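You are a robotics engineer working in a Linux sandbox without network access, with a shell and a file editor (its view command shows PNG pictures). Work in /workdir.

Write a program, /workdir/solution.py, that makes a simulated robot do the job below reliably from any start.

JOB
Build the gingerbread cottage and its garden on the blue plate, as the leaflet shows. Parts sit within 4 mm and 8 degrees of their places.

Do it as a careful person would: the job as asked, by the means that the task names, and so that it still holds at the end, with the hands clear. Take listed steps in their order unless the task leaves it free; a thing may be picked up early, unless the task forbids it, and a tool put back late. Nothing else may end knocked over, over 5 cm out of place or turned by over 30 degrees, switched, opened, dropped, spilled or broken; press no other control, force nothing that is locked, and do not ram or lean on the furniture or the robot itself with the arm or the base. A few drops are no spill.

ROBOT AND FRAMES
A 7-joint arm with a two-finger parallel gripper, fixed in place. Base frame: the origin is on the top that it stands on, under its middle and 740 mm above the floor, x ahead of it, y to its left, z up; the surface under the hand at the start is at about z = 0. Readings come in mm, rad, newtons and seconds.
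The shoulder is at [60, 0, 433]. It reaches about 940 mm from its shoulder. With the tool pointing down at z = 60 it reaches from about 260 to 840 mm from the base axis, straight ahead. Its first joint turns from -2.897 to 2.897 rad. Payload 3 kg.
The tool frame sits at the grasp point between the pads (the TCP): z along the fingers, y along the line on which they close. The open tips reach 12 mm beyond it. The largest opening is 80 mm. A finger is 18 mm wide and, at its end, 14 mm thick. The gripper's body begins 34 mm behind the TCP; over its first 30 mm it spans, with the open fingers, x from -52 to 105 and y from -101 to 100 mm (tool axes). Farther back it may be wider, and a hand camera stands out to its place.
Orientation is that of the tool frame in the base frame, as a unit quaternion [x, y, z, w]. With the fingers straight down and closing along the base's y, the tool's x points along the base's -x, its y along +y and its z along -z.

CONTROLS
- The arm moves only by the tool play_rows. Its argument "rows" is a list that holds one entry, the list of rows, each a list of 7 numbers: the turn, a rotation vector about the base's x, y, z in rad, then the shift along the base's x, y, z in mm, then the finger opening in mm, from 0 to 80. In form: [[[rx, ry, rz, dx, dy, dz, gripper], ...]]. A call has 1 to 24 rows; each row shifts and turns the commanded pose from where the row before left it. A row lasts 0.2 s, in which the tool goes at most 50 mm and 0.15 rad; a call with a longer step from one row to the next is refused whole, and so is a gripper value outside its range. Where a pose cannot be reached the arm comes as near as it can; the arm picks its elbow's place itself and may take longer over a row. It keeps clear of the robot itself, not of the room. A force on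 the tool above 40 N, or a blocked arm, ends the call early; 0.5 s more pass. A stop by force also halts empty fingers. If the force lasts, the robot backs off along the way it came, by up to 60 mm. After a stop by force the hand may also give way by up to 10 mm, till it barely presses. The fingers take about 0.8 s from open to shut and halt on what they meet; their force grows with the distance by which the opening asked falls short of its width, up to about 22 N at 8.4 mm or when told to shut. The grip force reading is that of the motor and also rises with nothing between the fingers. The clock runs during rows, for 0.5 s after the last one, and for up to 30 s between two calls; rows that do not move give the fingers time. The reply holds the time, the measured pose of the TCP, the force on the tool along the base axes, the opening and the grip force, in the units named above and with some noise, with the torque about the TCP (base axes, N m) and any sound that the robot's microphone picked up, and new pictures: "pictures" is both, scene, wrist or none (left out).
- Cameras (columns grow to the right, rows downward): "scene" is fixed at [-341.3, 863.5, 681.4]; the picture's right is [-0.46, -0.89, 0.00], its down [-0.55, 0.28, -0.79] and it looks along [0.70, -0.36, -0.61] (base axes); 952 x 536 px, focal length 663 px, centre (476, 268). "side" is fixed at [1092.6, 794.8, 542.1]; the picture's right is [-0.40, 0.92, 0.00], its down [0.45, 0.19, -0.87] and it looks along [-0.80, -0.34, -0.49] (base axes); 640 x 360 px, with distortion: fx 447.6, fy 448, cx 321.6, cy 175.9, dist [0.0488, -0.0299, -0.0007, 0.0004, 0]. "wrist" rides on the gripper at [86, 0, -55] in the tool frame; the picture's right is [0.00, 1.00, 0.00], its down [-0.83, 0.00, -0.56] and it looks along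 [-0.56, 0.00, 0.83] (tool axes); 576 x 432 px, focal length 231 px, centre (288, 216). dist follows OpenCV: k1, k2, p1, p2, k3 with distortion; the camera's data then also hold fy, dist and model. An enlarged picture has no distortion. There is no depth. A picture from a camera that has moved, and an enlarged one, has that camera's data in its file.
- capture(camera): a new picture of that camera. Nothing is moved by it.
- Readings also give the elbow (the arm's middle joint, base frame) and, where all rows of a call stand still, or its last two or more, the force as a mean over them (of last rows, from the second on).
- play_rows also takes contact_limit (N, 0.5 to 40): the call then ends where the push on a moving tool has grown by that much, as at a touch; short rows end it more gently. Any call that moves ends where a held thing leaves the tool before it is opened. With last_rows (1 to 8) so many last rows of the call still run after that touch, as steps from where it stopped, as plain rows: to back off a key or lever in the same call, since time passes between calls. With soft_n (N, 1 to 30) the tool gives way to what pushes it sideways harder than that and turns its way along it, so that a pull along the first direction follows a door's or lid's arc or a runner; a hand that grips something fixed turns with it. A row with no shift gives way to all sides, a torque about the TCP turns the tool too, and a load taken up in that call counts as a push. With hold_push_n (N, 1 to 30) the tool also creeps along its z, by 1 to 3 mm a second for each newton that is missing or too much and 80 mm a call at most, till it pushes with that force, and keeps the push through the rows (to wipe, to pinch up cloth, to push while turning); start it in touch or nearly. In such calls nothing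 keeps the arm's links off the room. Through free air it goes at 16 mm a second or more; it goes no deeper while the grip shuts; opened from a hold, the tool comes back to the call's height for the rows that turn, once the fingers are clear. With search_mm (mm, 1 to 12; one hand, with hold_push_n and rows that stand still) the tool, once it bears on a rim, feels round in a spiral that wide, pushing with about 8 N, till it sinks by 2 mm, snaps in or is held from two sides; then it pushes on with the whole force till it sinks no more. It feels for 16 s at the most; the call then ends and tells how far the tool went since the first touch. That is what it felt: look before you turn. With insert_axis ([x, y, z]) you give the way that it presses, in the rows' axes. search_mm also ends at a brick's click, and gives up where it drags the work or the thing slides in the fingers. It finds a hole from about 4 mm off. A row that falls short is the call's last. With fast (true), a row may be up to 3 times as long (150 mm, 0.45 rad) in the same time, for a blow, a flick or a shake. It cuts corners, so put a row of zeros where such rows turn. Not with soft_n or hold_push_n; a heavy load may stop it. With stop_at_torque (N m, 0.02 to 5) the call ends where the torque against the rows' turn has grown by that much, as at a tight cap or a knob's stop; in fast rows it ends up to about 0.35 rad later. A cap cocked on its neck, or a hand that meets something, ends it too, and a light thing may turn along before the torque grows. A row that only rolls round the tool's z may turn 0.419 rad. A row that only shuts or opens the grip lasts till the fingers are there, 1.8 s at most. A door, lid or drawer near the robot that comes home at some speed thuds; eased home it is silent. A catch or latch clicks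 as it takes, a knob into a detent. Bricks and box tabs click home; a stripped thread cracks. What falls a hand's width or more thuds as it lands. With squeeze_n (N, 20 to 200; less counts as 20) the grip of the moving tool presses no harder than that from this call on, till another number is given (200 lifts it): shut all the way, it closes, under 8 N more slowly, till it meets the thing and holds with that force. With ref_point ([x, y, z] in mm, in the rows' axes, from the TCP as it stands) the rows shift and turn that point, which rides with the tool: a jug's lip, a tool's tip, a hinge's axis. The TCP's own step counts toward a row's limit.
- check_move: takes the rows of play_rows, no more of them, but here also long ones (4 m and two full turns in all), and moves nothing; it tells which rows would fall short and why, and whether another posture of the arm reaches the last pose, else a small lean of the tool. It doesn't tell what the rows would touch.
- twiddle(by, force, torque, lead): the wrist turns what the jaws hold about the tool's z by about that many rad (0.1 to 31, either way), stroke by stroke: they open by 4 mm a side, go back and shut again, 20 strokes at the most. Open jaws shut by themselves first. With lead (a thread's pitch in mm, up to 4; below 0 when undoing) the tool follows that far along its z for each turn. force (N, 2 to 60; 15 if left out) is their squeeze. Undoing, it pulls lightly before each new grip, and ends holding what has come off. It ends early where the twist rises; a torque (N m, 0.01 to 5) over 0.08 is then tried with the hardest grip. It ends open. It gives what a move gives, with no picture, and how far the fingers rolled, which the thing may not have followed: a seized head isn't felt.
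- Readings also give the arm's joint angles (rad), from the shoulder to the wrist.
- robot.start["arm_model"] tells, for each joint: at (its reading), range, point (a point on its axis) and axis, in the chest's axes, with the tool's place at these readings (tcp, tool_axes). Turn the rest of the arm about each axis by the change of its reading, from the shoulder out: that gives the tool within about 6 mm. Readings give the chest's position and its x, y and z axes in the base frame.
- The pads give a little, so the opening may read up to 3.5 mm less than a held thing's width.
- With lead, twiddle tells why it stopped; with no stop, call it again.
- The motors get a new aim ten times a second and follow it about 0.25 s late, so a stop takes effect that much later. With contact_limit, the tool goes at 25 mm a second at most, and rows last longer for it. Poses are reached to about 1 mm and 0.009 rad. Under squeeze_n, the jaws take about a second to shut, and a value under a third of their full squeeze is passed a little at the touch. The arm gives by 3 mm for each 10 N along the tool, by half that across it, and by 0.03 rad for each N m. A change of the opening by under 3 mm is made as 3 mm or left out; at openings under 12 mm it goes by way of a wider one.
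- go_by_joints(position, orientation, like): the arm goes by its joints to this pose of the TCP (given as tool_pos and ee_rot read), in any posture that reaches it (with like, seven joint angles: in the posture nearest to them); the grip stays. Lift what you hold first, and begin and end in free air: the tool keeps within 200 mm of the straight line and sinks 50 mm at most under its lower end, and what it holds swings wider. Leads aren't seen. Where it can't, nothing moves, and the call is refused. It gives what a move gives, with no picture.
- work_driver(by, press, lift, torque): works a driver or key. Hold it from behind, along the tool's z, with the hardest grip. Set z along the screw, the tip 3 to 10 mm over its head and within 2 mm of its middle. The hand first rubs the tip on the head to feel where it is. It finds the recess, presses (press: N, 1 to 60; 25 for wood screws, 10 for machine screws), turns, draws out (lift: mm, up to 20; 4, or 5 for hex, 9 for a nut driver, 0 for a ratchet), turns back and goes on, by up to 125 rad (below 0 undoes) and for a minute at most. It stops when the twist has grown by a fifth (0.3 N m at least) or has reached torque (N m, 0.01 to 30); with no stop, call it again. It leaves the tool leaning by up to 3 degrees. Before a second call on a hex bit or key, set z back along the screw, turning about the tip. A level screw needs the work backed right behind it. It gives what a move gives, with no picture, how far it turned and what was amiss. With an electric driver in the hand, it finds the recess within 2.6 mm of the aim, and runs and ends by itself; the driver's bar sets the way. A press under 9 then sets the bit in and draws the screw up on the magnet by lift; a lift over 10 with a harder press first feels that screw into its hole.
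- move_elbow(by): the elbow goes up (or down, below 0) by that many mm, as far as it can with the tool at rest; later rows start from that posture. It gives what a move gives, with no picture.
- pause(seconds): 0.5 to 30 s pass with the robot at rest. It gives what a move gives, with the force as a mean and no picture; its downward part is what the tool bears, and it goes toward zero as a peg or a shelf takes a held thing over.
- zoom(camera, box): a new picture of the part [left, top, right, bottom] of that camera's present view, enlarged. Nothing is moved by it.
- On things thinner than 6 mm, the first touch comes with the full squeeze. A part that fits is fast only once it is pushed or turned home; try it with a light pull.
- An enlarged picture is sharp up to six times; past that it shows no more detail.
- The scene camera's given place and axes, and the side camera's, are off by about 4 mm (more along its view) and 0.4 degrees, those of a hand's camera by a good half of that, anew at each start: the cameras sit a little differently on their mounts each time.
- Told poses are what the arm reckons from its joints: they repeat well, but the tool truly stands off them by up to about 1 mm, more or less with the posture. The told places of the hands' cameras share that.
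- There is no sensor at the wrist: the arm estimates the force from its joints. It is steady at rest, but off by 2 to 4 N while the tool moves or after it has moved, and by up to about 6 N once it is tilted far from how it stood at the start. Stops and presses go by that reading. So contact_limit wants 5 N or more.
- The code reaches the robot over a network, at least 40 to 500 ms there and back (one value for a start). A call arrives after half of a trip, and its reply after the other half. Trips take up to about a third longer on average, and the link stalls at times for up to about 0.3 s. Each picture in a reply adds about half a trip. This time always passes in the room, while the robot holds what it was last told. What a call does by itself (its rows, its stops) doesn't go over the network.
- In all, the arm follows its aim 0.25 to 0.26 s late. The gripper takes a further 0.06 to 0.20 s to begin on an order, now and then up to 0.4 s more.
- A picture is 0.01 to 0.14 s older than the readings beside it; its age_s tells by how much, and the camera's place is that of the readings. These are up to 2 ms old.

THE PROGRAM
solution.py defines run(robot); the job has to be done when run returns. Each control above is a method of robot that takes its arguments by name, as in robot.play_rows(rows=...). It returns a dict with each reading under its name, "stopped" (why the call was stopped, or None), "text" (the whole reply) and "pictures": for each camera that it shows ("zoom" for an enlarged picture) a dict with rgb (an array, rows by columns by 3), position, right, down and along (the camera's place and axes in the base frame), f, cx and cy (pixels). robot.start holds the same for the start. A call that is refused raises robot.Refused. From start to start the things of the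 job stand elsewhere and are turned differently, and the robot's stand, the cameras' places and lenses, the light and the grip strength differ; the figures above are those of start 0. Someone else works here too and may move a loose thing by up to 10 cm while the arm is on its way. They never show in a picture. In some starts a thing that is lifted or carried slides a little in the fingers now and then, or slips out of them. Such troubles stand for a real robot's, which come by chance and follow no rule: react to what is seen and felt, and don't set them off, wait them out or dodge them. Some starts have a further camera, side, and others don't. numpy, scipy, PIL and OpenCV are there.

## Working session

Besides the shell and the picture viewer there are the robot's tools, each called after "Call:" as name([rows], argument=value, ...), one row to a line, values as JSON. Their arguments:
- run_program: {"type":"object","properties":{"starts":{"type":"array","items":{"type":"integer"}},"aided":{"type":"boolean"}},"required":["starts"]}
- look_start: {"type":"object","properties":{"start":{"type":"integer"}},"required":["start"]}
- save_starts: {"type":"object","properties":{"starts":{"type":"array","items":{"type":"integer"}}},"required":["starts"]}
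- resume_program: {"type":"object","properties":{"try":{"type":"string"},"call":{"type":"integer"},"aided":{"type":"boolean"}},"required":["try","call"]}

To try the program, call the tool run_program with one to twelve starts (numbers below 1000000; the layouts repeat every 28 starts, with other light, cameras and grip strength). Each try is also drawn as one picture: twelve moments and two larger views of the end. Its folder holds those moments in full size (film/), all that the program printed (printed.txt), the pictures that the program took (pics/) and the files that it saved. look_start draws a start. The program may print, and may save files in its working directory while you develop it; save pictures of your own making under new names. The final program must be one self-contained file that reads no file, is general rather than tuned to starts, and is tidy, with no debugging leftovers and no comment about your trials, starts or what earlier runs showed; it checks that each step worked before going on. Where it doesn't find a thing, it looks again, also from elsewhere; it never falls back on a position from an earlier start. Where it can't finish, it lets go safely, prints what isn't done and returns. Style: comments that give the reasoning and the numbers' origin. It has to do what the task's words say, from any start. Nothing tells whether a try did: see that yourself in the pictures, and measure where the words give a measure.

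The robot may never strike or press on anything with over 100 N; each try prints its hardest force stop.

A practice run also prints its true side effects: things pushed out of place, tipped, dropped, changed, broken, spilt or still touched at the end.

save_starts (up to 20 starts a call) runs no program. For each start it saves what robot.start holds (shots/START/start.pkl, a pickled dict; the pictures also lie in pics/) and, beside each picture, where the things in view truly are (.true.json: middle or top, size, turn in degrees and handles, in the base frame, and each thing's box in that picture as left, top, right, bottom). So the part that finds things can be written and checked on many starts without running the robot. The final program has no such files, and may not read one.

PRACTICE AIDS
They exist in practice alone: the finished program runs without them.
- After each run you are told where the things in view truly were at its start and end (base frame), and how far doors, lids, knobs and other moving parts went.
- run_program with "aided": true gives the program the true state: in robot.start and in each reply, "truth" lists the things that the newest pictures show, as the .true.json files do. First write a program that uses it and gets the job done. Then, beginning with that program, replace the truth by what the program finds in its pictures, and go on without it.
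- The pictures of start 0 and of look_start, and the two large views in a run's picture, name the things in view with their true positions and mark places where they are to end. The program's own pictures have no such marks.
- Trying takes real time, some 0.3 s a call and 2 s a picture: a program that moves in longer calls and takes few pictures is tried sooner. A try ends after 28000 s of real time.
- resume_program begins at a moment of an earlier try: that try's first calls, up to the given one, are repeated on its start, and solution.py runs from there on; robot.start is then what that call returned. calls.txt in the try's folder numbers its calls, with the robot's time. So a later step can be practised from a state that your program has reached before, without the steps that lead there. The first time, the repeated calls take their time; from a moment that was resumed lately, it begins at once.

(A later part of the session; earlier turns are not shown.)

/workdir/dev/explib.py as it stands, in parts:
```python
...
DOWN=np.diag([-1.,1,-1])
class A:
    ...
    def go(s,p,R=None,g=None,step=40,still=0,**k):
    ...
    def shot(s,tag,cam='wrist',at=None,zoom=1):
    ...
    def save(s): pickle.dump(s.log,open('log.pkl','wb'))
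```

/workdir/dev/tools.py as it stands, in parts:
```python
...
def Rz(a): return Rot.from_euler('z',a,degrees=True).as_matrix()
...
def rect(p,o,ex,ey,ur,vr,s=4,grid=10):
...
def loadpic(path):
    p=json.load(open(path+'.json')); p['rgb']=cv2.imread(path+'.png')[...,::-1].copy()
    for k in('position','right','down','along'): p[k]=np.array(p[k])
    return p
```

View /workdir/dev/a.jpg

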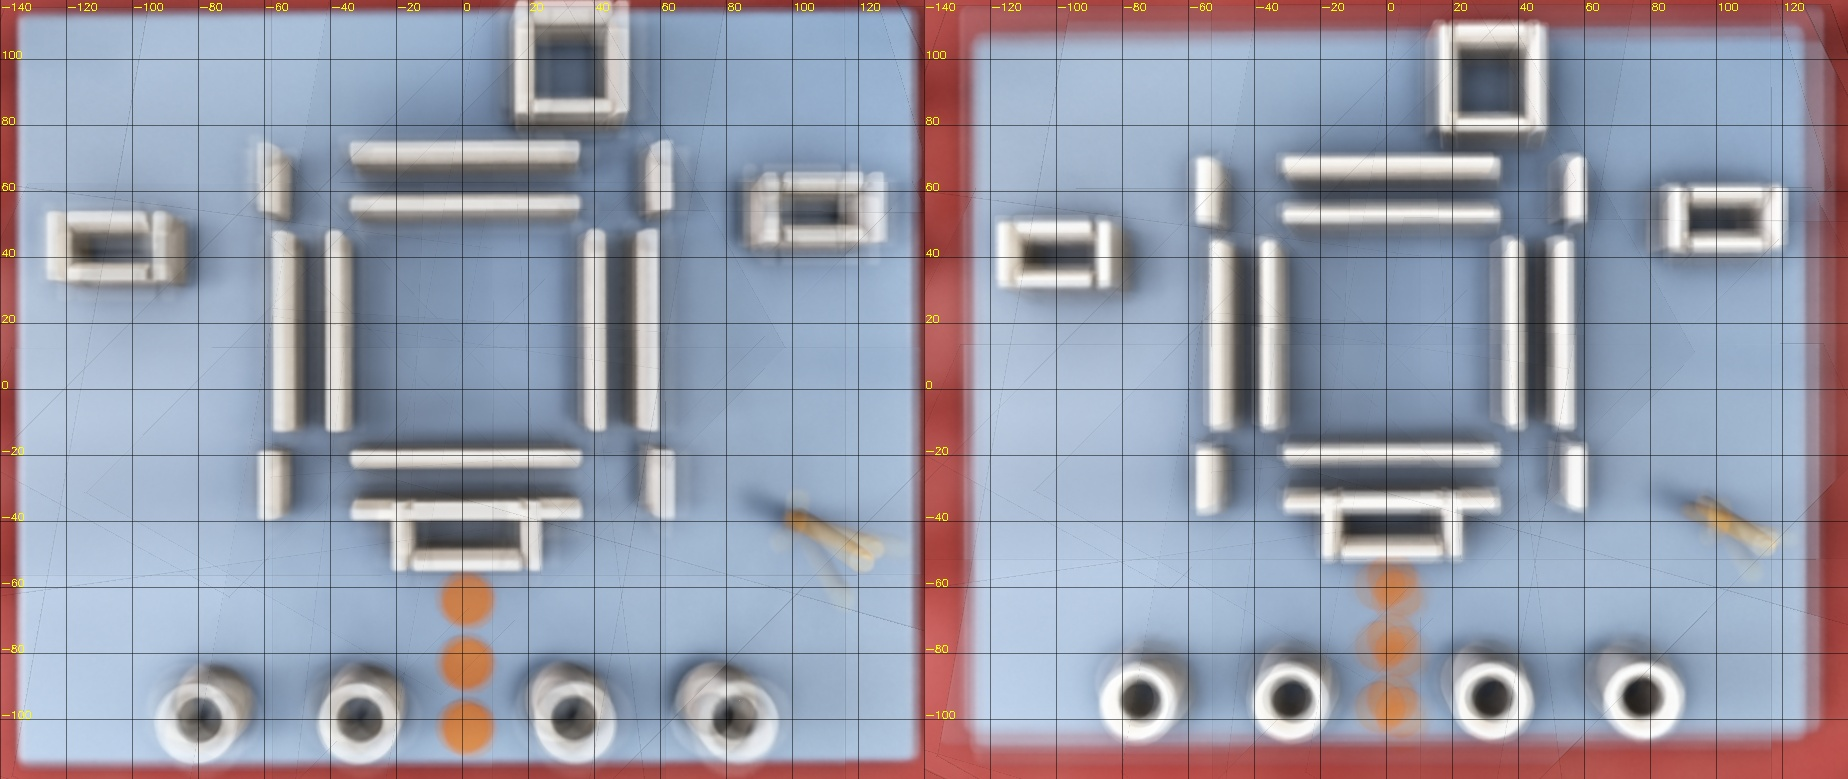

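```bash
cd /workdir; cat > dev/mfit.py <<'E'
"""dev: fit model dimensions + camera corrections to pictures"""
import numpy as np, cv2
from scipy.spatial import ConvexHull
from scipy.spatial.transform import Rotation as Rot
from tools import *
def box(x0,x1,y0,y1,z0,z1): return np.array([[x,y,z] for x in(x0,x1) for y in(y0,y1) for z in(z0,z1)],float)
def lathe(prof,x=0,y=0,n=24):
    a=np.arange(n)*2*np.pi/n
    return np.array([[x+r*np.cos(t),y+r*np.sin(t),z] for r,z in prof for t in a])
def slab(out,t): return np.array([[x,y,z] for x,z in out for y in(-t/2,t/2)],float)
def hull(pts):
    h=ConvexHull(pts); eq=h.equations; E=[]
    for i,(s,nb) in enumerate(zip(h.simplices,h.neighbors)):
        for k in range(3):
            j=nb[k]
            if j>i and eq[i,:3]@eq[j,:3]<0.9999:
                E.append((s[(k+1)%3],s[(k+2)%3],eq[i,:3],eq[j,:3]))
    return np.unique(eq.round(4),axis=0),E
class Model:
    def __init__(s,fn,par,step=2.0):
        s.fn=fn; solids,marks=fn(par); H=[hull(p) for p in solids]; s.planes=[h[0] for h in H]
        V=s.verts(par); rows=[]; o=0
        for k,(p,h) in enumerate(zip(solids,H)):
            for a,b,n1,n2 in h[1]:
                n=max(1,int(np.linalg.norm(p[a]-p[b])/step))
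                for f in (np.arange(n)+.5)/n: rows.append([o+a,o+b,f,k,*n1,*n2])
            o+=len(p)
        for m,nn in marks:
            for a in range(len(m)):
                b=(a+1)%len(m); n=max(1,int(np.linalg.norm(m[a]-m[b])/step))
                for f in (np.arange(n)+.5)/n: rows.append([o+a,o+b,f,-1,*nn,0,0,0])
            o+=len(m)
        r=np.array(rows); s.a=r[:,0].astype(int); s.b=r[:,1].astype(int); s.f=r[:,2:3]; own=r[:,3]; s.n1=r[:,4:7]; s.n2=r[:,7:10]
        P=s.pts(V); keep=np.ones(len(P),bool)
        for k,pl in enumerate(s.planes): keep&=~(((P@pl[:,:3].T+pl[:,3]).max(1)<0.1)&(own!=k)&(own>=0))
        for k in('a','b','f','n1','n2'): setattr(s,k,getattr(s,k)[keep])
    def verts(s,par):
        so,ma=s.fn(par); return np.vstack(so+[m for m,_ in ma])
    def pts(s,V): return V[s.a]*(1-s.f)+V[s.b]*s.f
def hidden(P,c,planes,eps=0.8):
    out=np.zeros(len(P),bool); D=c-P; L=np.linalg.norm(D,axis=1); D=D/L[:,None]
    for pl in planes:
        num=-(P@pl[:,:3].T+pl[:,3]+0.05); den=D@pl[:,:3].T; den[np.abs(den)<1e-9]=1e-9
        t=num/den; t0=np.where(den<0,t,-1e9).max(1); t1=np.where(den>0,t,1e9).min(1)
        out|=(t1>np.maximum(t0,0)+0.2)&(t1>eps)&(t0<L)
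    return out
def visible(m,P,c):
    v=c-P; v/=np.linalg.norm(v,axis=1)[:,None]; d1=(m.n1*v).sum(1); d2=(m.n2*v).sum(1); soft=(m.n1*m.n2).sum(1)>0.8
    ok=np.where(soft,d1*d2<0,(d1>0)|(d2>0)); sil=d1*d2<=0
    return ok,sil
def search(img,uv,nrm,r):
    s=np.arange(-r-1,r+1.01,0.5); tan=np.c_[-nrm[:,1],nrm[:,0]]; acc=0
    for t in(-1.5,0,1.5):
        q=(uv[:,None]+s[None,:,None]*nrm[:,None]+t*tan[:,None]-0.5).astype(np.float32)
        acc=acc+cv2.remap(img,q[...,0],q[...,1],cv2.INTER_LINEAR,borderMode=cv2.BORDER_REPLICATE)
    g=np.linalg.norm(acc[:,2:]-acc[:,:-2],axis=2)/3; s=s[1:-1]
    pk=(g[:,1:-1]>=g[:,:-2])&(g[:,1:-1]>g[:,2:]); sc=g[:,1:-1]*pk*np.exp(-0.5*(s[1:-1]/(0.7*r))**2)
    k=sc.argmax(1)+1; i=np.arange(len(k)); a,b,c=g[i,k-1],g[i,k],g[i,k+1]
    return s[k]+0.25*(a-c)/np.minimum(a-2*b+c,-1e-6),np.where(sc.max(1)>0,b,0)
def camof(pic,d):
    M=np.array([pic['right'],pic['down'],pic['along']]); M=Rot.from_matrix(M).as_matrix()
    return pic['position']+M.T@d[:3], Rot.from_rotvec(d[3:]/1000).as_matrix().T@M
def prj(pic,cam,X):
    q=(X-cam[0])@cam[1].T; return q[:,:2]/q[:,2:]*pic['f']+[pic['cx'],pic['cy']],q[:,2]
def fit(fn,par,free,pics,camfn,x0,xsig,ranges,occl=[],onlysil=False,draw=None,verbose=True,step=2.0,psig=2.0):
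    """fn(par)->world solids,marks ; camfn(x,i)->cam"""
    par=dict(par); x=np.array(x0,float); imgs=[cv2.GaussianBlur(p['rgb'].astype(np.float32),(0,0),0.7) for p in pics]
    for rmm in ranges:
        m=Model(fn,par,step); V=m.verts(par); P=m.pts(V); T=V[m.b]-V[m.a]; T/=np.linalg.norm(T,axis=1)[:,None]
        dP=[(m.pts(m.verts({**par,k:par[k]+0.01}))-P)/0.01 for k in free]
        n=len(free)+len(x); A=np.zeros((n,n)); g=np.zeros(n); st=[]; shown=[]
        for i,pic in enumerate(pics):
            cam=camfn(x,i); ok,sil=visible(m,P,cam[0]); uv,z=prj(pic,cam,P); H,W=pic['rgb'].shape[:2]
            if onlysil: ok&=sil
            ok&=(z>20)&(uv[:,0]>6)&(uv[:,0]<W-6)&(uv[:,1]>6)&(uv[:,1]<H-6); j=np.flatnonzero(ok)
            j=j[~hidden(P[j],cam[0],m.planes+occl)]
            if len(j)<5: shown.append(None); continue
            t=prj(pic,cam,P[j]+0.1*T[j])[0]-uv[j]; t/=np.linalg.norm(t,axis=1)[:,None]; nr=np.c_[-t[:,1],t[:,0]]
            sc=pic['f']/np.median(z[j]); r=max(2,round(rmm*sc)); e,s=search(imgs[i],uv[j],nr,r)
            w=np.clip((s-4)/20,0,1)*np.clip(1-(e/r)**2,0,1)**2/(1+(e/(0.4*r))**2)/4
            J=np.zeros((len(j),n))
            for k,d in enumerate(dP): J[:,k]=((prj(pic,cam,P[j]+0.01*d[j])[0]-uv[j])*nr).sum(1)/0.01
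            for k in range(len(x)):
                x2=x.copy(); x2[k]+=0.01; c2=camfn(x2,i)
                if np.abs(c2[0]-cam[0]).max()+np.abs(c2[1]-cam[1]).max()>0: J[:,len(free)+k]=((prj(pic,c2,P[j])[0]-uv[j])*nr).sum(1)/0.01
            A+=J.T@(J*w[:,None]); g+=J.T@(w*e); st.append(np.sqrt((w*e*e).sum()/w.sum())/sc); shown.append((uv[j],uv[j]+e[:,None]*nr,w))
        A[np.diag_indices(n)]+=np.r_[np.ones(len(free))/psig**2,1/np.array(xsig)**2]; g[len(free):]-=x/np.array(xsig)**2
        d=np.linalg.solve(A,g); x+=d[len(free):]
        for k,v in zip(free,d): par[k]+=v
        if verbose: print('r',rmm,'rms mm %.3f'%np.mean(st),'step %.2f'%np.abs(d).max())
    out=[]
    if draw:
        for i in draw:
            im=pics[i]['rgb'][...,::-1].copy()
            if shown[i] is not None:
                for p,q,w in zip(*shown[i]): im[int(p[1]),int(p[0])]=(0,255,0) if w>0.05 else (255,0,255)
            out.append(im)
    return par,x,out
E
cat > dev/fitplate.py <<'E'
from mfit import *
par=dict(X=300,Y=465,yaw=180,z=14,L=135,Wd=113,h=12,w=5,ch=1.5,gap=9.5,yf=-27,yb=60,gl=32,xw=44,wy=16,wl=28,ex=55,el=9,
 dy=-41,dl=16,cx=30,cy=94,cl=11.5,t1x=-100,t1y=40,t2x=102,t2y=51,tl=12,px=100,py=-40,pr=3,ph=34,r1=32,r2=76,ry=-93,ro=11.5,ri=7,rc=8.5,rh=12,d0=-63,dd=19,dr=8,pw=4.5)
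def plate(p):
    z=p['z'];h=p['h'];S=[box(-p['L'],p['L'],-p['Wd'],p['Wd'],8,z)];M=[]
    def rail(cx,cy,axis,side,half,length,w=p['w']):
        prof=[(half,0),(half+w,0),(half+w,h),(half+p['ch'],h),(half,h-2*p['ch'])]
        q=np.array([[l,side*a,z+b] for a,b in prof for l in(-length,length)])
        if axis=='y': q=q[:,[1,0,2]]
        S.append(q+[cx,cy,0])
    g=p['gap']/2
    for s in(-1,1):
        for y in(p['yf'],p['yb']):
            rail(0,y,'x',s,g,p['gl']); rail(0,y,'y',s,p['ex']-2.5,p['el'])
        for x in(-p['xw'],p['xw']): rail(x,p['wy'],'y',s,g,p['wl'])
        for cx,cy,a,b in[(0,p['dy'],p['dl'],g),(p['cx'],p['cy'],p['cl'],p['cl']),(p['t1x'],p['t1y'],p['tl'],g),(p['t2x'],p['t2y'],p['tl'],g)]:
            rail(cx,cy,'x',s,b,a,p['pw']); rail(cx,cy,'y',s,a,b+p['pw'],p['pw'])
        for x in(p['r1'],p['r2']):
            S.append(lathe([(p['ro'],z),(p['ro'],z+p['rh'])],s*x,p['ry']))
            M.append((lathe([(p['rc'],z+p['rh'])],s*x,p['ry']),(0,0,1)))
    S.append(lathe([(p['pr'],z),(p['pr'],z+p['ph'])],p['px'],p['py'],12))
    for k in range(3): M.append((lathe([(p['dr'],z+0.3)],0,p['d0']-k*p['dd']),(0,0,1)))
    R=Rz(p['yaw']); o=np.array([p['X'],p['Y'],0])
    return [s@R.T+o for s in S],[(m@R.T+o,R@n) for m,n in M]
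if __name__=='__main__':
    L=pickle.load(open('../runs/006_start18/log.pkl','rb'))[:24]; L=[l for i,l in enumerate(L) if i%6]; pics=[l['pic'] for l in L]
    def camfn(x,i): 
        c,M=camof(pics[i],x[:6]); k=[0,1,1,1,1][i%5]+2*(i//5); return c+x[6+3*k:9+3*k],M
    sig=[3,3,3,5,5,5]+[0.5]*24
    p,x,_=fit(plate,par,['X','Y','yaw'],pics,camfn,np.zeros(30),sig,[3,2,1.5],onlysil=True)
    p,x,im=fit(plate,p,[k for k in par if k!='ri'],pics,camfn,x,sig,[2,1.5,1.5,1,1,1],draw=[1,2,3,4,12,13])
    print({k:round(float(v),2) for k,v in p.items()}); print(x[:6].round(2)); print(x[6:].reshape(-1,3).round(2))
    pickle.dump((p,x),open('plate18.pkl','wb'))
    cv2.imwrite('a.png',np.vstack([np.hstack(im[:3]),np.hstack(im[3:])]))
E
cd dev; time python3 fitplate.py
```

```text
r 3 rms mm 0.759 step 2.71
r 2 rms mm 0.471 step 1.16
r 1.5 rms mm 0.331 step 0.85
r 2 rms mm 0.412 step 1.57
r 1.5 rms mm 0.306 step 0.67
r 1.5 rms mm 0.296 step 0.36
r 1 rms mm 0.221 step 0.31
r 1 rms mm 0.210 step 0.26
r 1 rms mm 0.198 step 0.21
{'X': 299.26, 'Y': 464.38, 'yaw': 179.99, 'z': 16.16, 'L': 134.79, 'Wd': 113.07, 'h': 12.62, 'w': 4.86, 'ch': 0.85, 'gap': 9.67, 'yf': -27.14, 'yb': 59.43, 'gl': 31.42, 'xw': 43.92, 'wy': 16.13, 'wl': 27.96, 'ex': 55.15, 'el': 9.45, 'dy': -41.35, 'dl': 15.58, 'cx': 30.05, 'cy': 92.62, 'cl': 10.94, 't1x': -100.1, 't1y': 40.26, 't2x': 101.07, 't2y': 50.41, 'tl': 12.01, 'px': 98.72, 'py': -40.36, 'pr': 3.03, 'ph': 34.2, 'r1': 30.98, 'r2': 75.49, 'ry': -93.3, 'ro': 11.36, 'ri': 7.0, 'rc': 8.33, 'rh': 13.36, 'd0': -63.55, 'dd': 19.2, 'dr': 8.06, 'pw': 4.79}
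[-0.54  0.57  0.98 -2.84 -0.12  2.18]
[[-0.01 -0.03  0.08]
 [ 0.24 -0.01 -0.21]
 [ 0.1  -0.04  0.24]
 [-0.01 -0.21 -0.22]
 [ 0.   -0.04 -0.19]
 [-0.66 -0.13  0.98]
 [ 0.3   0.2  -0.46]
 [ 0.04  0.27 -0.22]]
real	0m4.412s
user	0m7.832s
sys	0m0.172s
```

View /workdir/dev/a.png

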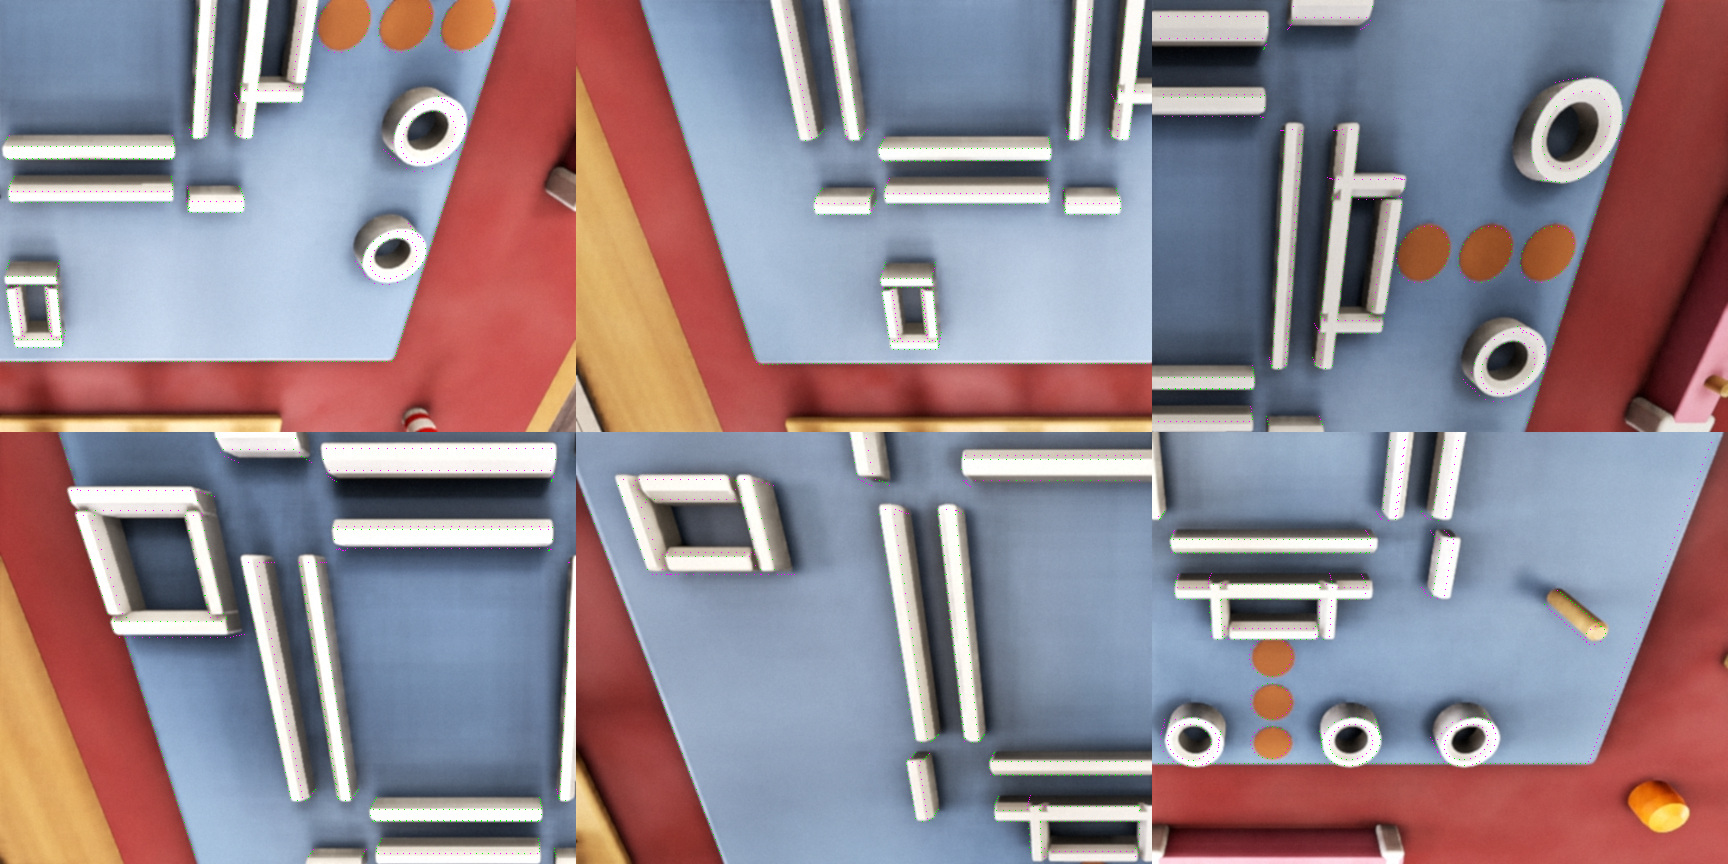

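```bash
cd /workdir/dev; cat > f2.py <<'E'
from fitplate import *
L=pickle.load(open('../runs/006_start18/log.pkl','rb'))[:24]; L=[l for i,l in enumerate(L) if i%6]; pics=[l['pic'] for l in L]
def camfn(x,i): 
    c,M=camof(pics[i],x[:6]); k=[0,1,1,1,1][i%5]+2*(i//5); return c+x[6+3*k:9+3*k],M
p,x=pickle.load(open('plate18.pkl','rb'))
sig=[3,3,3,5,5,5]+[0.5]*24
p,x,im=fit(plate,p,[k for k in par if k not in('ri','L','Wd')],pics,camfn,x,sig,[3]*6+[2]*8+[1.2]*8,draw=[1,2,3,4,12,13],verbose=False)
p,x,im=fit(plate,p,[k for k in par if k not in('ri','L','Wd')],pics,camfn,x,sig,[1.0],draw=[1,2,3,4,12,13])
print({k:round(float(v),2) for k,v in p.items()}); print(x[:6].round(2)); print(x[6:].reshape(-1,3).round(2))
for l in L[::5]:
    for_=l['pic']; print(for_['position'],(for_['position']-l['p']-l['R']@[86,0,-55.4]).round(2))
pickle.dump((p,x),open('plate18b.pkl','wb'))
cv2.imwrite('a.png',cv2.resize(np.hstack([im[2],im[5]]),None,fx=1.5,fy=1.5,interpolation=cv2.INTER_NEAREST))
E
python3 f2.py
```

```text
r 1.0 rms mm 0.163 step 0.10
{'X': 299.01, 'Y': 464.18, 'yaw': 180.01, 'z': 17.12, 'L': 134.79, 'Wd': 113.07, 'h': 11.98, 'w': 4.85, 'ch': 0.31, 'gap': 9.68, 'yf': -27.3, 'yb': 59.4, 'gl': 32.12, 'xw': 44.37, 'wy': 16.07, 'wl': 27.99, 'ex': 55.76, 'el': 9.56, 'dy': -41.52, 'dl': 15.92, 'cx': 30.19, 'cy': 92.62, 'cl': 10.96, 't1x': -100.44, 't1y': 40.27, 't2x': 100.69, 't2y': 50.39, 'tl': 12.14, 'px': 98.6, 'py': -40.32, 'pr': 3.07, 'ph': 31.26, 'r1': 30.19, 'r2': 75.44, 'ry': -93.57, 'ro': 11.24, 'ri': 7.0, 'rc': 6.39, 'rh': 10.93, 'd0': -63.61, 'dd': 19.16, 'dr': 8.05, 'pw': 4.83}
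[-0.52  1.09  0.62 -2.61 -0.56  1.21]
[[-0.53 -0.03  0.5 ]
 [ 0.36 -0.01 -0.06]
 [-0.19  0.11  0.63]
 [ 0.21 -0.11 -0.08]
 [ 0.11 -0.1  -0.63]
 [ 0.04  0.32 -0.39]
 [ 0.36 -0.13 -0.04]
 [-0.36 -0.04  0.08]]
[169.7 464.1 274.4] [-0.2 -0.9 -0. ]
[207.3 556.  274.7] [-0.7  -1.17 -0.34]
[300.  333.8 274.6] [-1.16 -0.48  0.28]
[427.4 440.1 274.5] [-1.07 -0.46  0.35]
```

View /workdir/dev/a.png

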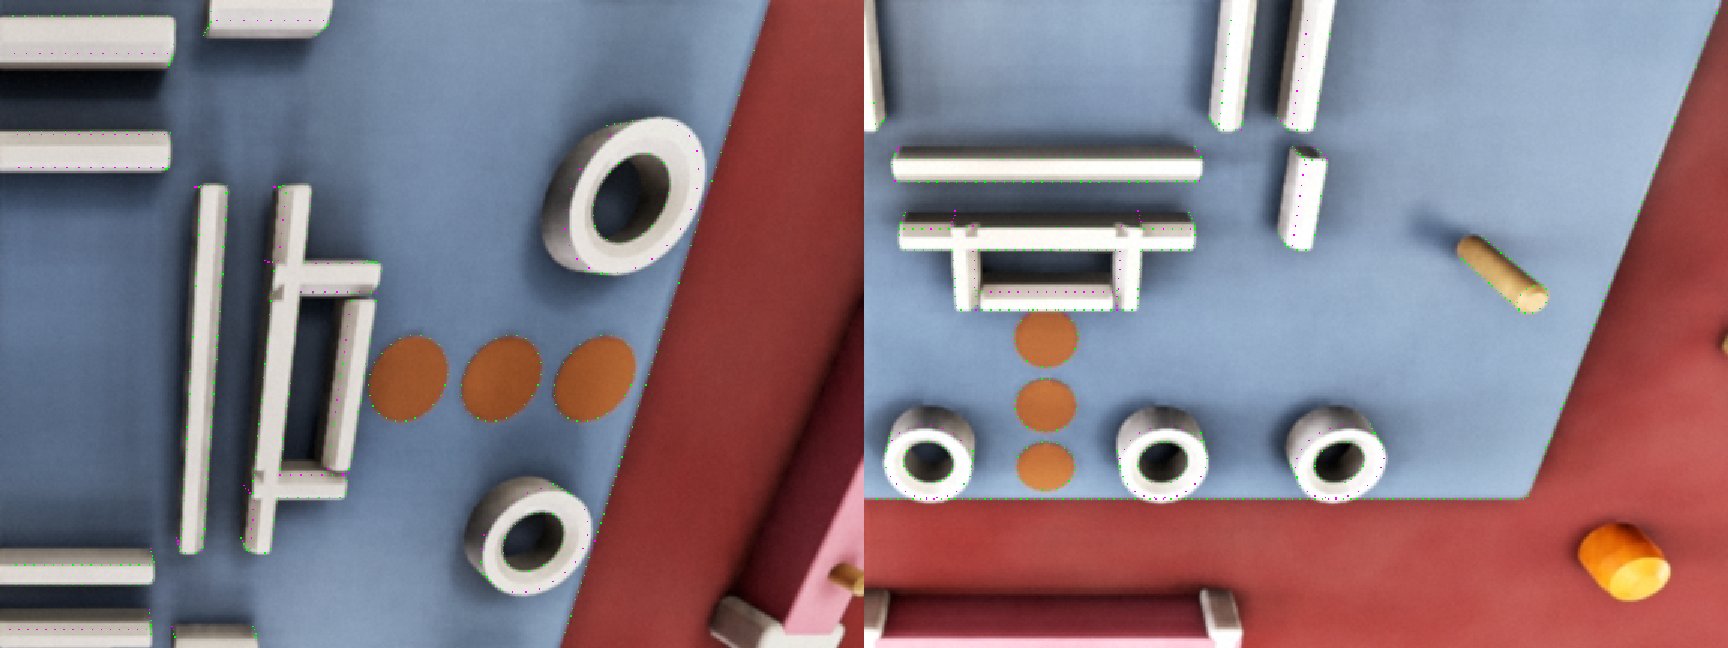

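```bash
cd /workdir/dev; cat > f3.py <<'E'
from fitplate import *
NOM=dict(z=16,L=134.2,Wd=112.3,h=12,w=5,ch=1.5,gap=9.4,yf=-27,yb=59,gl=32,xw=44,wy=16,wl=28,ex=55.2,el=9.5,dy=-41,dl=15.7,cx=30,cy=92,cl=10.8,t1x=-100,t1y=40,t2x=100,t2y=50,tl=12,px=98,py=-40,pr=3,ph=32,r1=30,r2=75,ry=-93,ro=11.2,ri=7,rc=6.7,rh=12,d0=-63,dd=19,dr=8,pw=5)
if __name__=='__main__':
    pics=[loadpic('../runs/005_start14/pics/%03d_zoom'%i) for i in range(1,27)]
    P=[pics[i] for i in(12,13,14,15,16,23)]
    p=dict(NOM,X=318,Y=456,yaw=180.45)
    sig=[4,4,8,7,7,7]
    camfn=lambda x,i:camof(P[i],x)
    best=None
    p,x,im=fit(plate,p,[],P,camfn,np.zeros(6),sig,[10]*4+[6]*4+[3]*6+[2]*5+[1.2]*3,onlysil=True,draw=[1,2],verbose=False)
    p,x,im=fit(plate,p,[k for k in NOM if k not in('ri','z','r2','t1x','t2x','cy','ry')],P,camfn,x,sig,[1.5]*6+[1.0]*4,draw=[1,2])
    print({k:round(float(v),2) for k,v in p.items()}); print(x.round(2))
    for q in pics:
        c,M=camof(q,x); q['position']=c; q['right'],q['down'],q['along']=M
    pickle.dump(pics,open('sc14.pkl','wb'))
    R=Rz(180.45); W=lambda x,y,z:R@[x,y,z]+[318,456,0]
    a=rect(pics[17],W(-235,45-4,13),R[:,0],[0,0,1],(-80,80),(-5,115),6,5)
    b=rect(pics[23],W(201,-5-4,13),R[:,0],[0,0,1],(-35,35),(-5,115),6,5)
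    c=rect(pics[23],W(235,-55-4,13),R[:,0],[0,0,1],(-25,25),(-5,115),6,5)
    cv2.imwrite('a.png',np.hstack([a,b,c]))
E
python3 f3.py | tail -3
```

```text
r 1.0 rms mm 0.125 step 0.02
{'z': 16.0, 'L': 133.51, 'Wd': 111.9, 'h': 12.03, 'w': 4.74, 'ch': 1.56, 'gap': 9.61, 'yf': -26.98, 'yb': 59.06, 'gl': 31.67, 'xw': 44.03, 'wy': 15.89, 'wl': 27.91, 'ex': 55.26, 'el': 9.53, 'dy': -41.22, 'dl': 15.73, 'cx': 30.02, 'cy': 92.0, 'cl': 10.77, 't1x': -100.0, 't1y': 40.07, 't2x': 100.0, 't2y': 50.0, 'tl': 11.62, 'px': 97.49, 'py': -40.25, 'pr': 2.99, 'ph': 31.38, 'r1': 30.03, 'r2': 75.0, 'ry': -93.0, 'ro': 11.13, 'ri': 7.0, 'rc': 6.46, 'rh': 12.28, 'd0': -62.88, 'dd': 19.03, 'dr': 8.17, 'pw': 4.75, 'X': 318.0, 'Y': 456.0, 'yaw': 180.45}
[ 2.14 -0.23 -2.27 -1.56  1.52 -0.74]
```

View /workdir/dev/a.png

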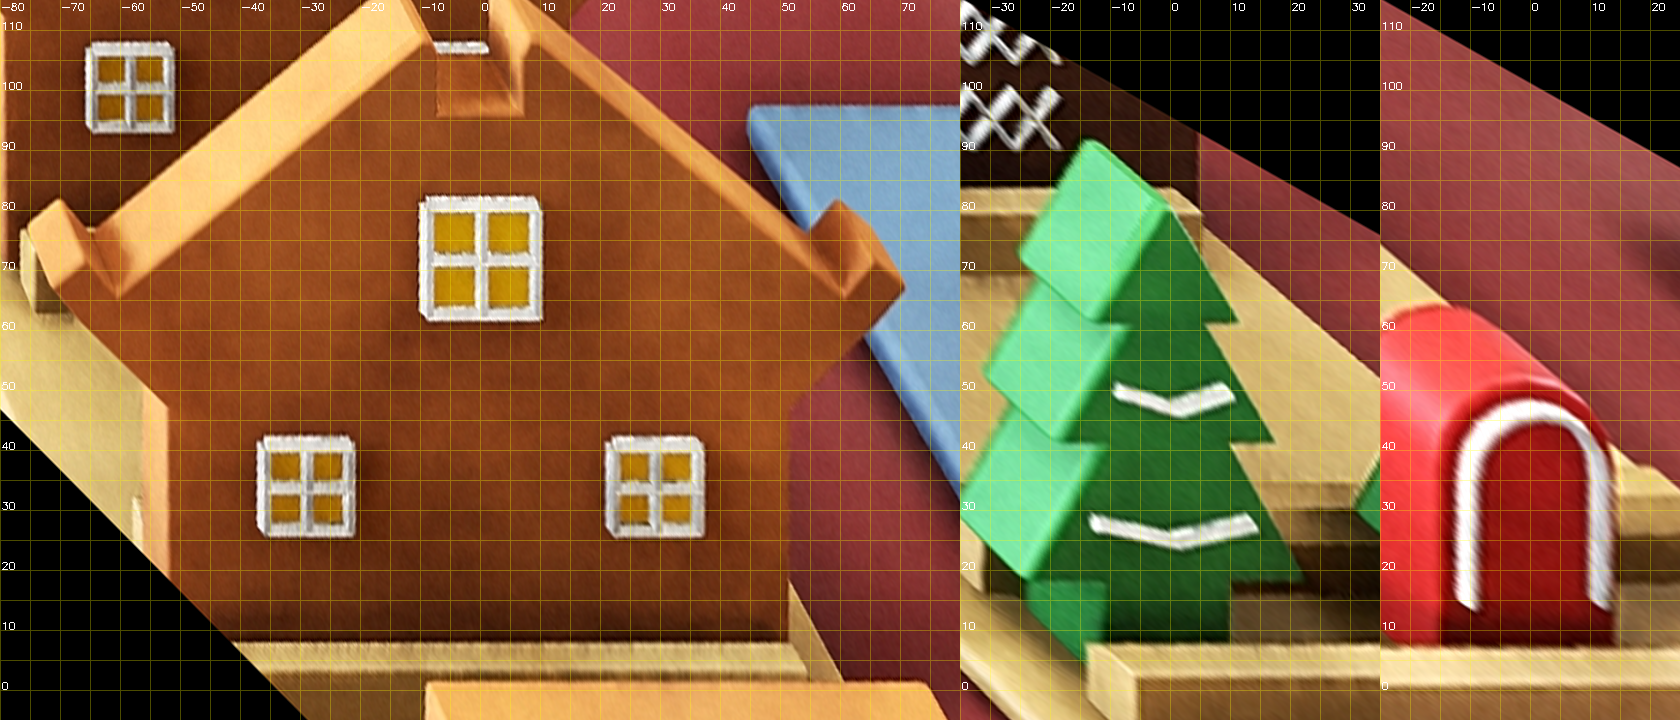

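```bash
cd /workdir/dev; cat > f4.py <<'E'
from tools import *
pics=pickle.load(open('sc14.pkl','rb'))
R=Rz(180.45); W=lambda x,y,z:R@[x,y,z]+[318,456,0]
def face(i,x,y,ur,vr,s=8):
    o=W(x,y,8); v=pics[i]['position']-o; v[2]=0; v/=np.linalg.norm(v)
    return rect(pics[i],o,np.cross([0,0,1],v),[0,0,1],ur,vr,s,5)
row1=[rect(pics[16],W(0,-167,8),R[:,0],[0,0,1],(-70,70),(-10,45),8,5),rect(pics[18],W(-235,-59,13),R[:,0],[0,0,1],(-45,45),(15,70),8,5)]
row2=[face(23,170,-135,(-15,15),(-15,55)),face(20,-285,-135,(-15,15),(-15,55)),face(19,-360,0,(-30,30),(-20,50)),face(24,360,-15,(-30,30),(-15,55)),rect(pics[22],W(360,75,8),R[:,0],[0,0,1],(-25,25),(75,145),8,5)]
a=np.hstack(row1); b=np.hstack(row2); print(a.shape,b.shape)
cv2.imwrite('a.png',np.vstack([a,b]))
E
python3 f4.py | tail -3
```

```text
(440, 1840, 3) (560, 1840, 3)
```

View /workdir/dev/a.png

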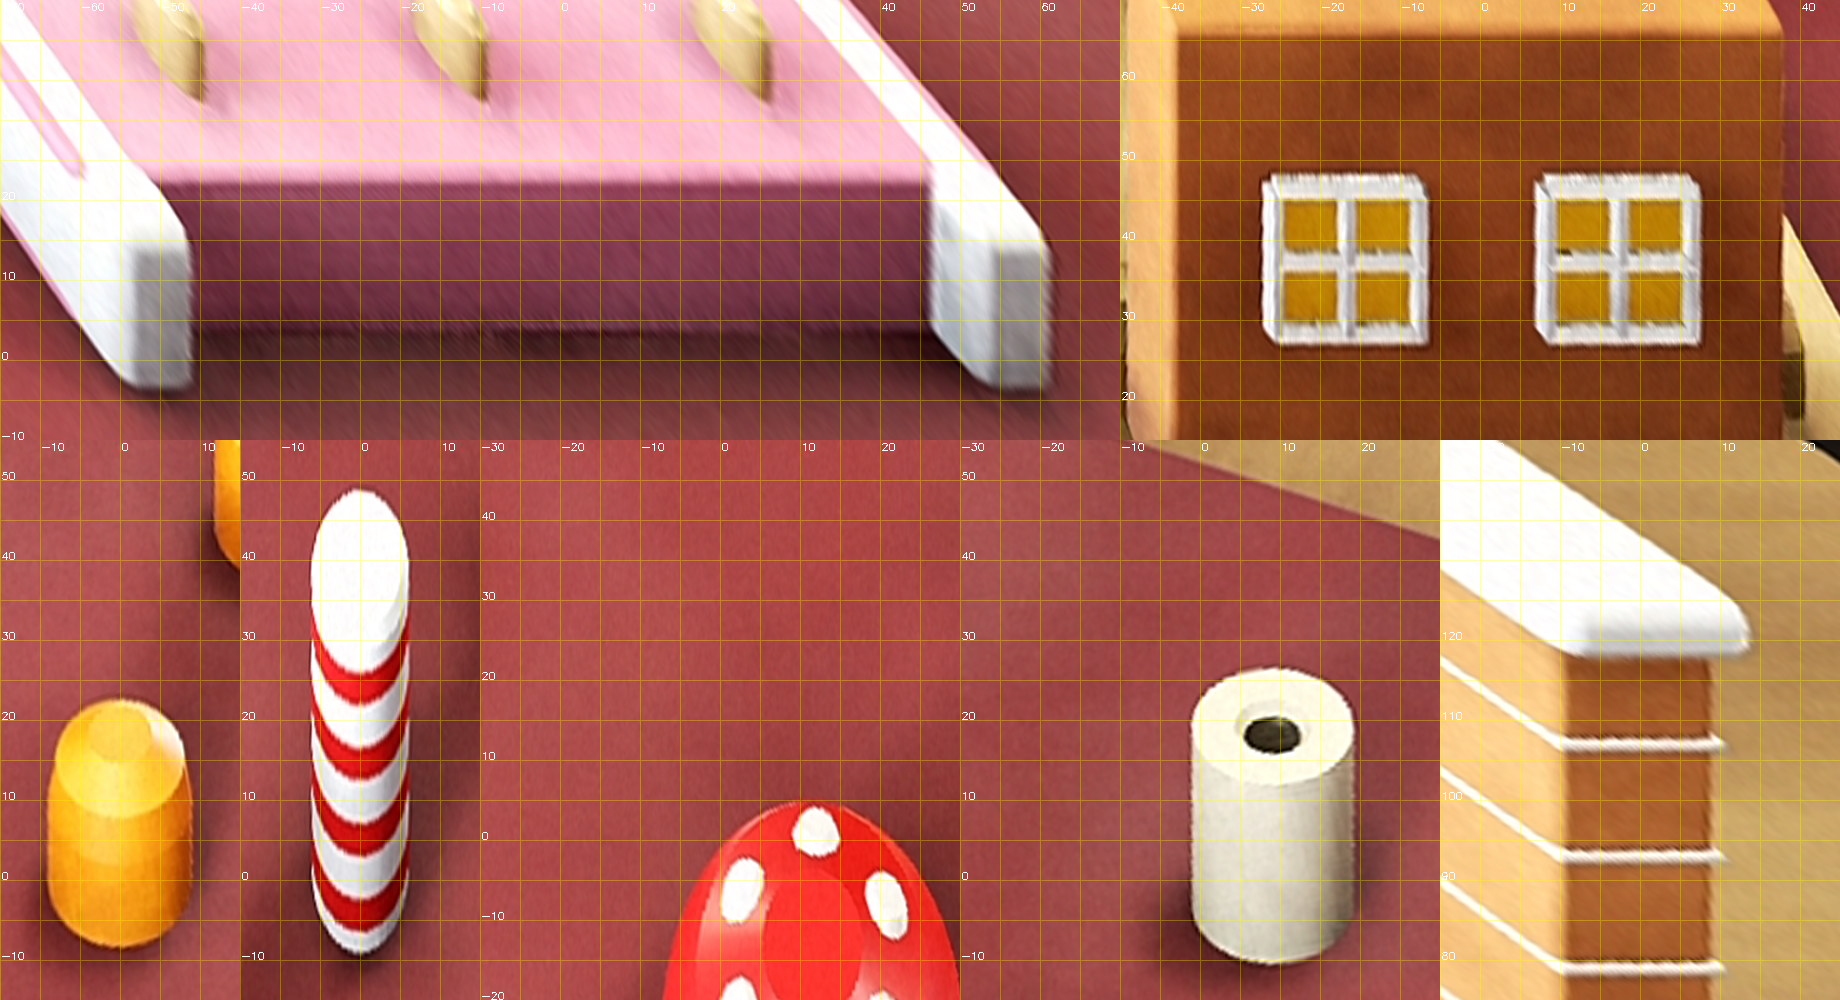

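```bash
cd /workdir; cat > dev/prog2.py <<'E'
def run(robot):
    a=A(robot)
    P=np.array([300,465,0]); Rp=Rz(180)
    W=lambda x,y,z: P+Rp@np.array([x,y,0])+[0,0,z]
    a.go([*a.p[:2],330])
    for x,y in[(-70,-50),(70,-50),(-70,60),(70,60)]: a.shot('scplate','scene',W(x,y,16),5)
    a.go(W(0,0,330),DOWN)
    c=robot.start['pictures']['scene']['position']; T=W(0,0,230); v=c-T; az=np.degrees(np.arctan2(v[1],v[0])); el=np.degrees(np.arctan2(v[2],np.hypot(*v[:2])))
    print(az,el)
    for yaw,g in[(az-180,80),(az-180,20),(az-90,20),(az,20),(az+45,80)]:
        a.go(T,Rz(yaw)@DOWN,g,still=5)
        a.shot('hand','scene',T+[0,0,90],2); a.shot('fing','scene',T+[0,0,20],6); a.shot('wr'); a.shot('wrz','wrist',a.p,2.5)
    a.go(T,Rz(90)@DOWN,80)
    def view(tag,tgt,yaw,dist,z,back=0.8):
        R=Rz(yaw)@DOWN
        cam=tgt+np.array([0,0,dist])+R[:,0]*dist*back
        a.go(cam-R@np.array([86,0,-55]),R,still=1)
        a.shot(tag,at=tgt,zoom=z)
    for tag,t,d,z,yaws in[('ridge',W(0,-160,20),180,2.5,(90,0,170)),('gum',W(225,-135,17),160,6,(170,90)),('stem',W(369,-15,20),210,6,(90,170)),('chim',W(360,85,90),150,2,(170,90)),('cap',W(-360,-15,20),190,6,(90,0)),('post',W(-250,-135,28),190,2.5,(0,90))]:
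        a.go([*a.cp[:2],260]); a.go([*t[:2],260])
        for yaw in yaws: view(tag,t,yaw,d,z)
    a.save()
E
cat dev/explib.py dev/prog2.py > solution.py
```

```text
(no output)
```

Call:
run_program(starts=[18])

```text
start 18: the program ran to its end; ended at 96 s after 70 calls; force stops 0; side effects: none; picture: runs/007_start18/film.png
truly, at the start (base frame, mm): cottage plate middle [300.0, 465.0, 28.0], turned -180.0 degrees; gingerbread gable middle [535.0, 420.0, 67.0], turned -180.0 degrees; gingerbread gable middle [535.0, 370.0, 67.0], turned -180.0 degrees; gingerbread wall middle [535.0, 520.0, 46.0], turned -180.0 degrees; gingerbread wall middle [535.0, 470.0, 46.0], turned -180.0 degrees; gingerbread roof panel middle [65.0, 420.0, 42.0], turned -180.0 degrees; gingerbread roof panel middle [65.0, 370.0, 42.0], turned -180.0 degrees; wafer ridge middle [300.0, 625.0, 23.0], turned -90.0 degrees; orange gumdrop middle [130.0, 600.0, 17.0], turned -180.0 degrees; orange gumdrop middle [75.0, 600.0, 17.0], turned -180.0 degrees; orange gumdrop middle [20.0, 600.0, 17.0], turned -180.0 degrees; biscuit door middle [65.0, 520.0, 39.0], turned -180.0 degrees; biscuit tree middle [99.0, 470.0, 53.0], turned -180.0 degrees; biscuit tree middle [31.0, 470.0, 53.0], turned -180.0 degrees; fudge chimney middle [-60.0, 380.0, 71.0], turned -180.0 degrees; peppermint post middle [640.0, 600.0, 28.0], turned -180.0 degrees
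truly, at the end (base frame, mm): cottage plate middle [300.0, 465.0, 28.0], turned -180.0 degrees; gingerbread gable middle [535.0, 420.0, 67.0], turned -180.0 degrees; gingerbread gable middle [535.0, 370.0, 67.0], turned -180.0 degrees; gingerbread wall middle [535.0, 520.0, 46.0], turned -180.0 degrees; gingerbread wall middle [535.0, 470.0, 46.0], turned -180.0 degrees; gingerbread roof panel middle [65.0, 420.0, 42.0], turned -180.0 degrees; gingerbread roof panel middle [65.0, 370.0, 42.0], turned -180.0 degrees; wafer ridge middle [300.0, 625.0, 23.0], turned -90.0 degrees; orange gumdrop middle [130.0, 600.0, 17.0], turned -180.0 degrees; orange gumdrop middle [75.0, 600.0, 17.0], turned -180.0 degrees; orange gumdrop middle [20.0, 600.0, 17.0], turned -180.0 degrees; biscuit door middle [65.0, 520.0, 39.0], turned -180.0 degrees; biscuit tree middle [99.0, 470.0, 53.0], turned -180.0 degrees; biscuit tree middle [31.0, 470.0, 53.0], turned -180.0 degrees; fudge chimney middle [-60.0, 380.0, 71.0], turned -180.0 degrees; peppermint post middle [640.0, 600.0, 28.0], turned -180.0 degrees
 ] [-0.23  0.02 -0.1 ] q [0.831, 0.812, 0.632, 1.962, -0.799, 0.641, -0.977] F [-2.6, 0.5, 0.7] t 53.9
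go [ 75. 558. 122.] err [-0.1 -1.7 -0.2] [ 0.16 -0.    0.  ] q [1.1, 0.642, 0.396, 2.133, -0.546, 0.461, 0.349] F [-1.2, 1.0, -0.4] t 57.2
go [ 75. 558. 260.] err [ 0.3 -2.5 -0.2] [ 0.16 -0.    0.08] q [0.932, 0.33, 0.613, 2.192, -0.295, 0.695, 0.175] F [-2.2, 0.3, -0.4] t 59.1
go [-69. 480. 260.] err [-0.8 -2.3 -0.5] [ 0.24 -0.08  0.08] q [1.068, 0.175, 0.754, 2.41, -0.215, 0.611, 0.417] F [-2.1, 0.0, -0.9] t 60.9
go [-69. 398. 175.] err [-0.3 -2.1 -0.4] [ 0.16 -0.    0.16] q [1.176, 0.251, 0.614, 2.646, -0.476, 0.319, 0.656] F [-3.6, -0.2, -0.1] t 62.5
go [ 11.8 465.8 175. ] err [ 0.5 -1.3 -0.1] [-0.12 -0.1   0.24] q [0.775, 0.438, 0.796, 2.454, -0.724, 0.48, -0.782] F [-2.7, -0.3, -0.6] t 65.9
go [ 11.8 465.8 260. ] err [ 0.  -1.7 -0.3] [-0.12 -0.1   0.13] q [0.431, 0.173, 1.215, 2.501, -0.291, 0.602, -1.084] F [-2.3, -0.4, -0.7] t 67.7
go [-60. 380. 260.] err [ 0.3 -1.8 -0.1] [ 0.21 -0.25  0.02] q [0.976, -0.199, 0.958, 2.726, 0.307, 0.552, -1.309] F [-2.3, 2.0, -0.6] t 69.7
go [-26.5 374.1 185. ] err [ 0.5 -1.9 -0.3] [-0.12 -0.1   0.13] q [0.855, 0.157, 0.848, 2.761, -0.414, 0.302, -0.876] F [-2.3, -1.6, 0.3] t 71.2
go [-60. 346. 185.] err [ 0.8 -1.7 -0.3] [ 0.08 -0.08  0.16] q [1.138, 0.084, 0.71, 2.827, -0.227, 0.258, 0.492] F [-1.6, 0.1, -1.2] t 74.6
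go [-60. 346. 260.] err [ 0.7 -1.9  0. ] [0.08 0.08 0.16] q [1.684, -0.218, 0.244, 2.834, 0.105, 0.52, 0.258] F [-2.1, -0.2, -0.4] t 76.9
go [660. 480. 260.] err [ 0.8 -1.2 -0.1] [0.   0.16 0.16] q [0.815, 0.922, -0.229, 1.119, 0.202, 1.126, -0.988] F [-2.0, 0.5, 0.5] t 81.5
go [660. 414. 155.] err [ 0.8 -0.8  0.4] [-0.   -0.16  0.16] q [0.778, 0.935, -0.23, 1.384, 0.246, 0.848, -1.098] F [-1.4, -0.1, 1.0] t 83.3
go [594. 480. 155.] err [ 1.  -1.1  0.1] [ 0.23  0.   -0.11] q [1.122, 0.969, -0.506, 1.435, 0.548, 0.878, 0.449] F [-1.3, -0.9, -0.4] t 87.1
go [594. 480. 260.] err [ 0.9 -1.1 -0.5] [0.11 0.   0.11] q [1.152, 0.794, -0.557, 1.459, 0.459, 1.018, 0.487] F [-2.5, 0.0, -0.7] t 88.8
go [550. 600. 260.] err [ 1.4 -1.1 -0.6] [ 0.   -0.11  0.  ] q [1.182, 1.007, -0.518, 1.052, 0.466, 1.187, 0.7] F [-2.4, -0.4, 0.3] t 90.3
go [484. 600. 163.] err [ 0.5 -0.6  0.2] [ 0.23 -0.11  0.11] q [1.297, 0.991, -0.466, 1.346, 0.494, 0.918, 0.71] F [-1.6, -0.2, -0.1] t 91.9
go [550. 534. 163.] err [ 0.6 -0.7  0.2] [-0.16  0.    0.16] q [1.005, 0.906, -0.229, 1.415, 0.239, 0.848, -0.871] F [-1.4, 0.6, 0.1] t 95.7
```

```bash
cd /workdir/dev; head -4 ../runs/007_start18/printed.txt | cut -c1-100; cat > f5.py <<'E'
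from f3 import *
L=pickle.load(open('../runs/007_start18/log.pkl','rb'))
P=[l['pic'] for l in L if l['tag']=='scplate']
p=dict(NOM,X=300,Y=465,yaw=180.0); sig=[4,4,8,7,7,7]
p,x,im=fit(plate,p,[],P,lambda x,i:camof(P[i],x),np.zeros(6),sig,[10]*6+[6]*6+[3]*6+[2]*5+[1.2]*3,onlysil=True,verbose=False)
p,x,im=fit(plate,p,[],P,lambda x,i:camof(P[i],x),x,sig,[1.2],onlysil=True); print(x.round(2))
for l in L:
    q=l['pic']; c,M=camof(q,x if l['cam']=='scene' else np.array([-0.52,1.09,0.62,-2.61,-0.56,1.21])); q['position']=c; q['right'],q['down'],q['along']=M
pickle.dump(L,open('l7.pkl','wb'))
H=[l for l in L if l['tag']=='hand']; F=[l for l in L if l['tag']=='fing']
out=[]
for k,ax in[(0,1),(2,0),(3,1)]:
    l=H[k]; out.append(rect(l['pic'],l['p'],l['R'][:,ax],[0,0,1],(-125,125),(-30,270),2.4,10))
cv2.imwrite('a.jpg',np.hstack(out))
cv2.imwrite('b.jpg',np.vstack([np.hstack([F[i]['pic']['rgb'][:,176:776,::-1] for i in(0,2,4)]),np.hstack([cv2.resize(l['pic']['rgb'][...,::-1],(600,450)) for l in [L[6],L[10],L[11]]])]))
E
python3 f5.py
```

```text
go [499.4 252.9 330. ] err [ 0.2 -0.2  0.2] [ 0.   -0.11  0.  ] q [0.52, 0.016, 0.002, 2.334, 0.0, 0
go [300. 465. 330.] err [ 1.  -0.7  0.1] [0. 0. 0.] q [0.791, 0.061, 0.302, 2.276, -0.026, 0.806, 1.
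144.18479973191506 27.814993390188707
go [300. 465. 230.] err [0.2 0.  0.2] [ 0.18 -0.18  0.18] q [0.857, 0.264, 0.229, 2.321, -0.113, 0.5
r 1.2 rms mm 0.212 step 0.06
[ 0.86  5.28  1.45  3.09 -2.64  2.13]
```

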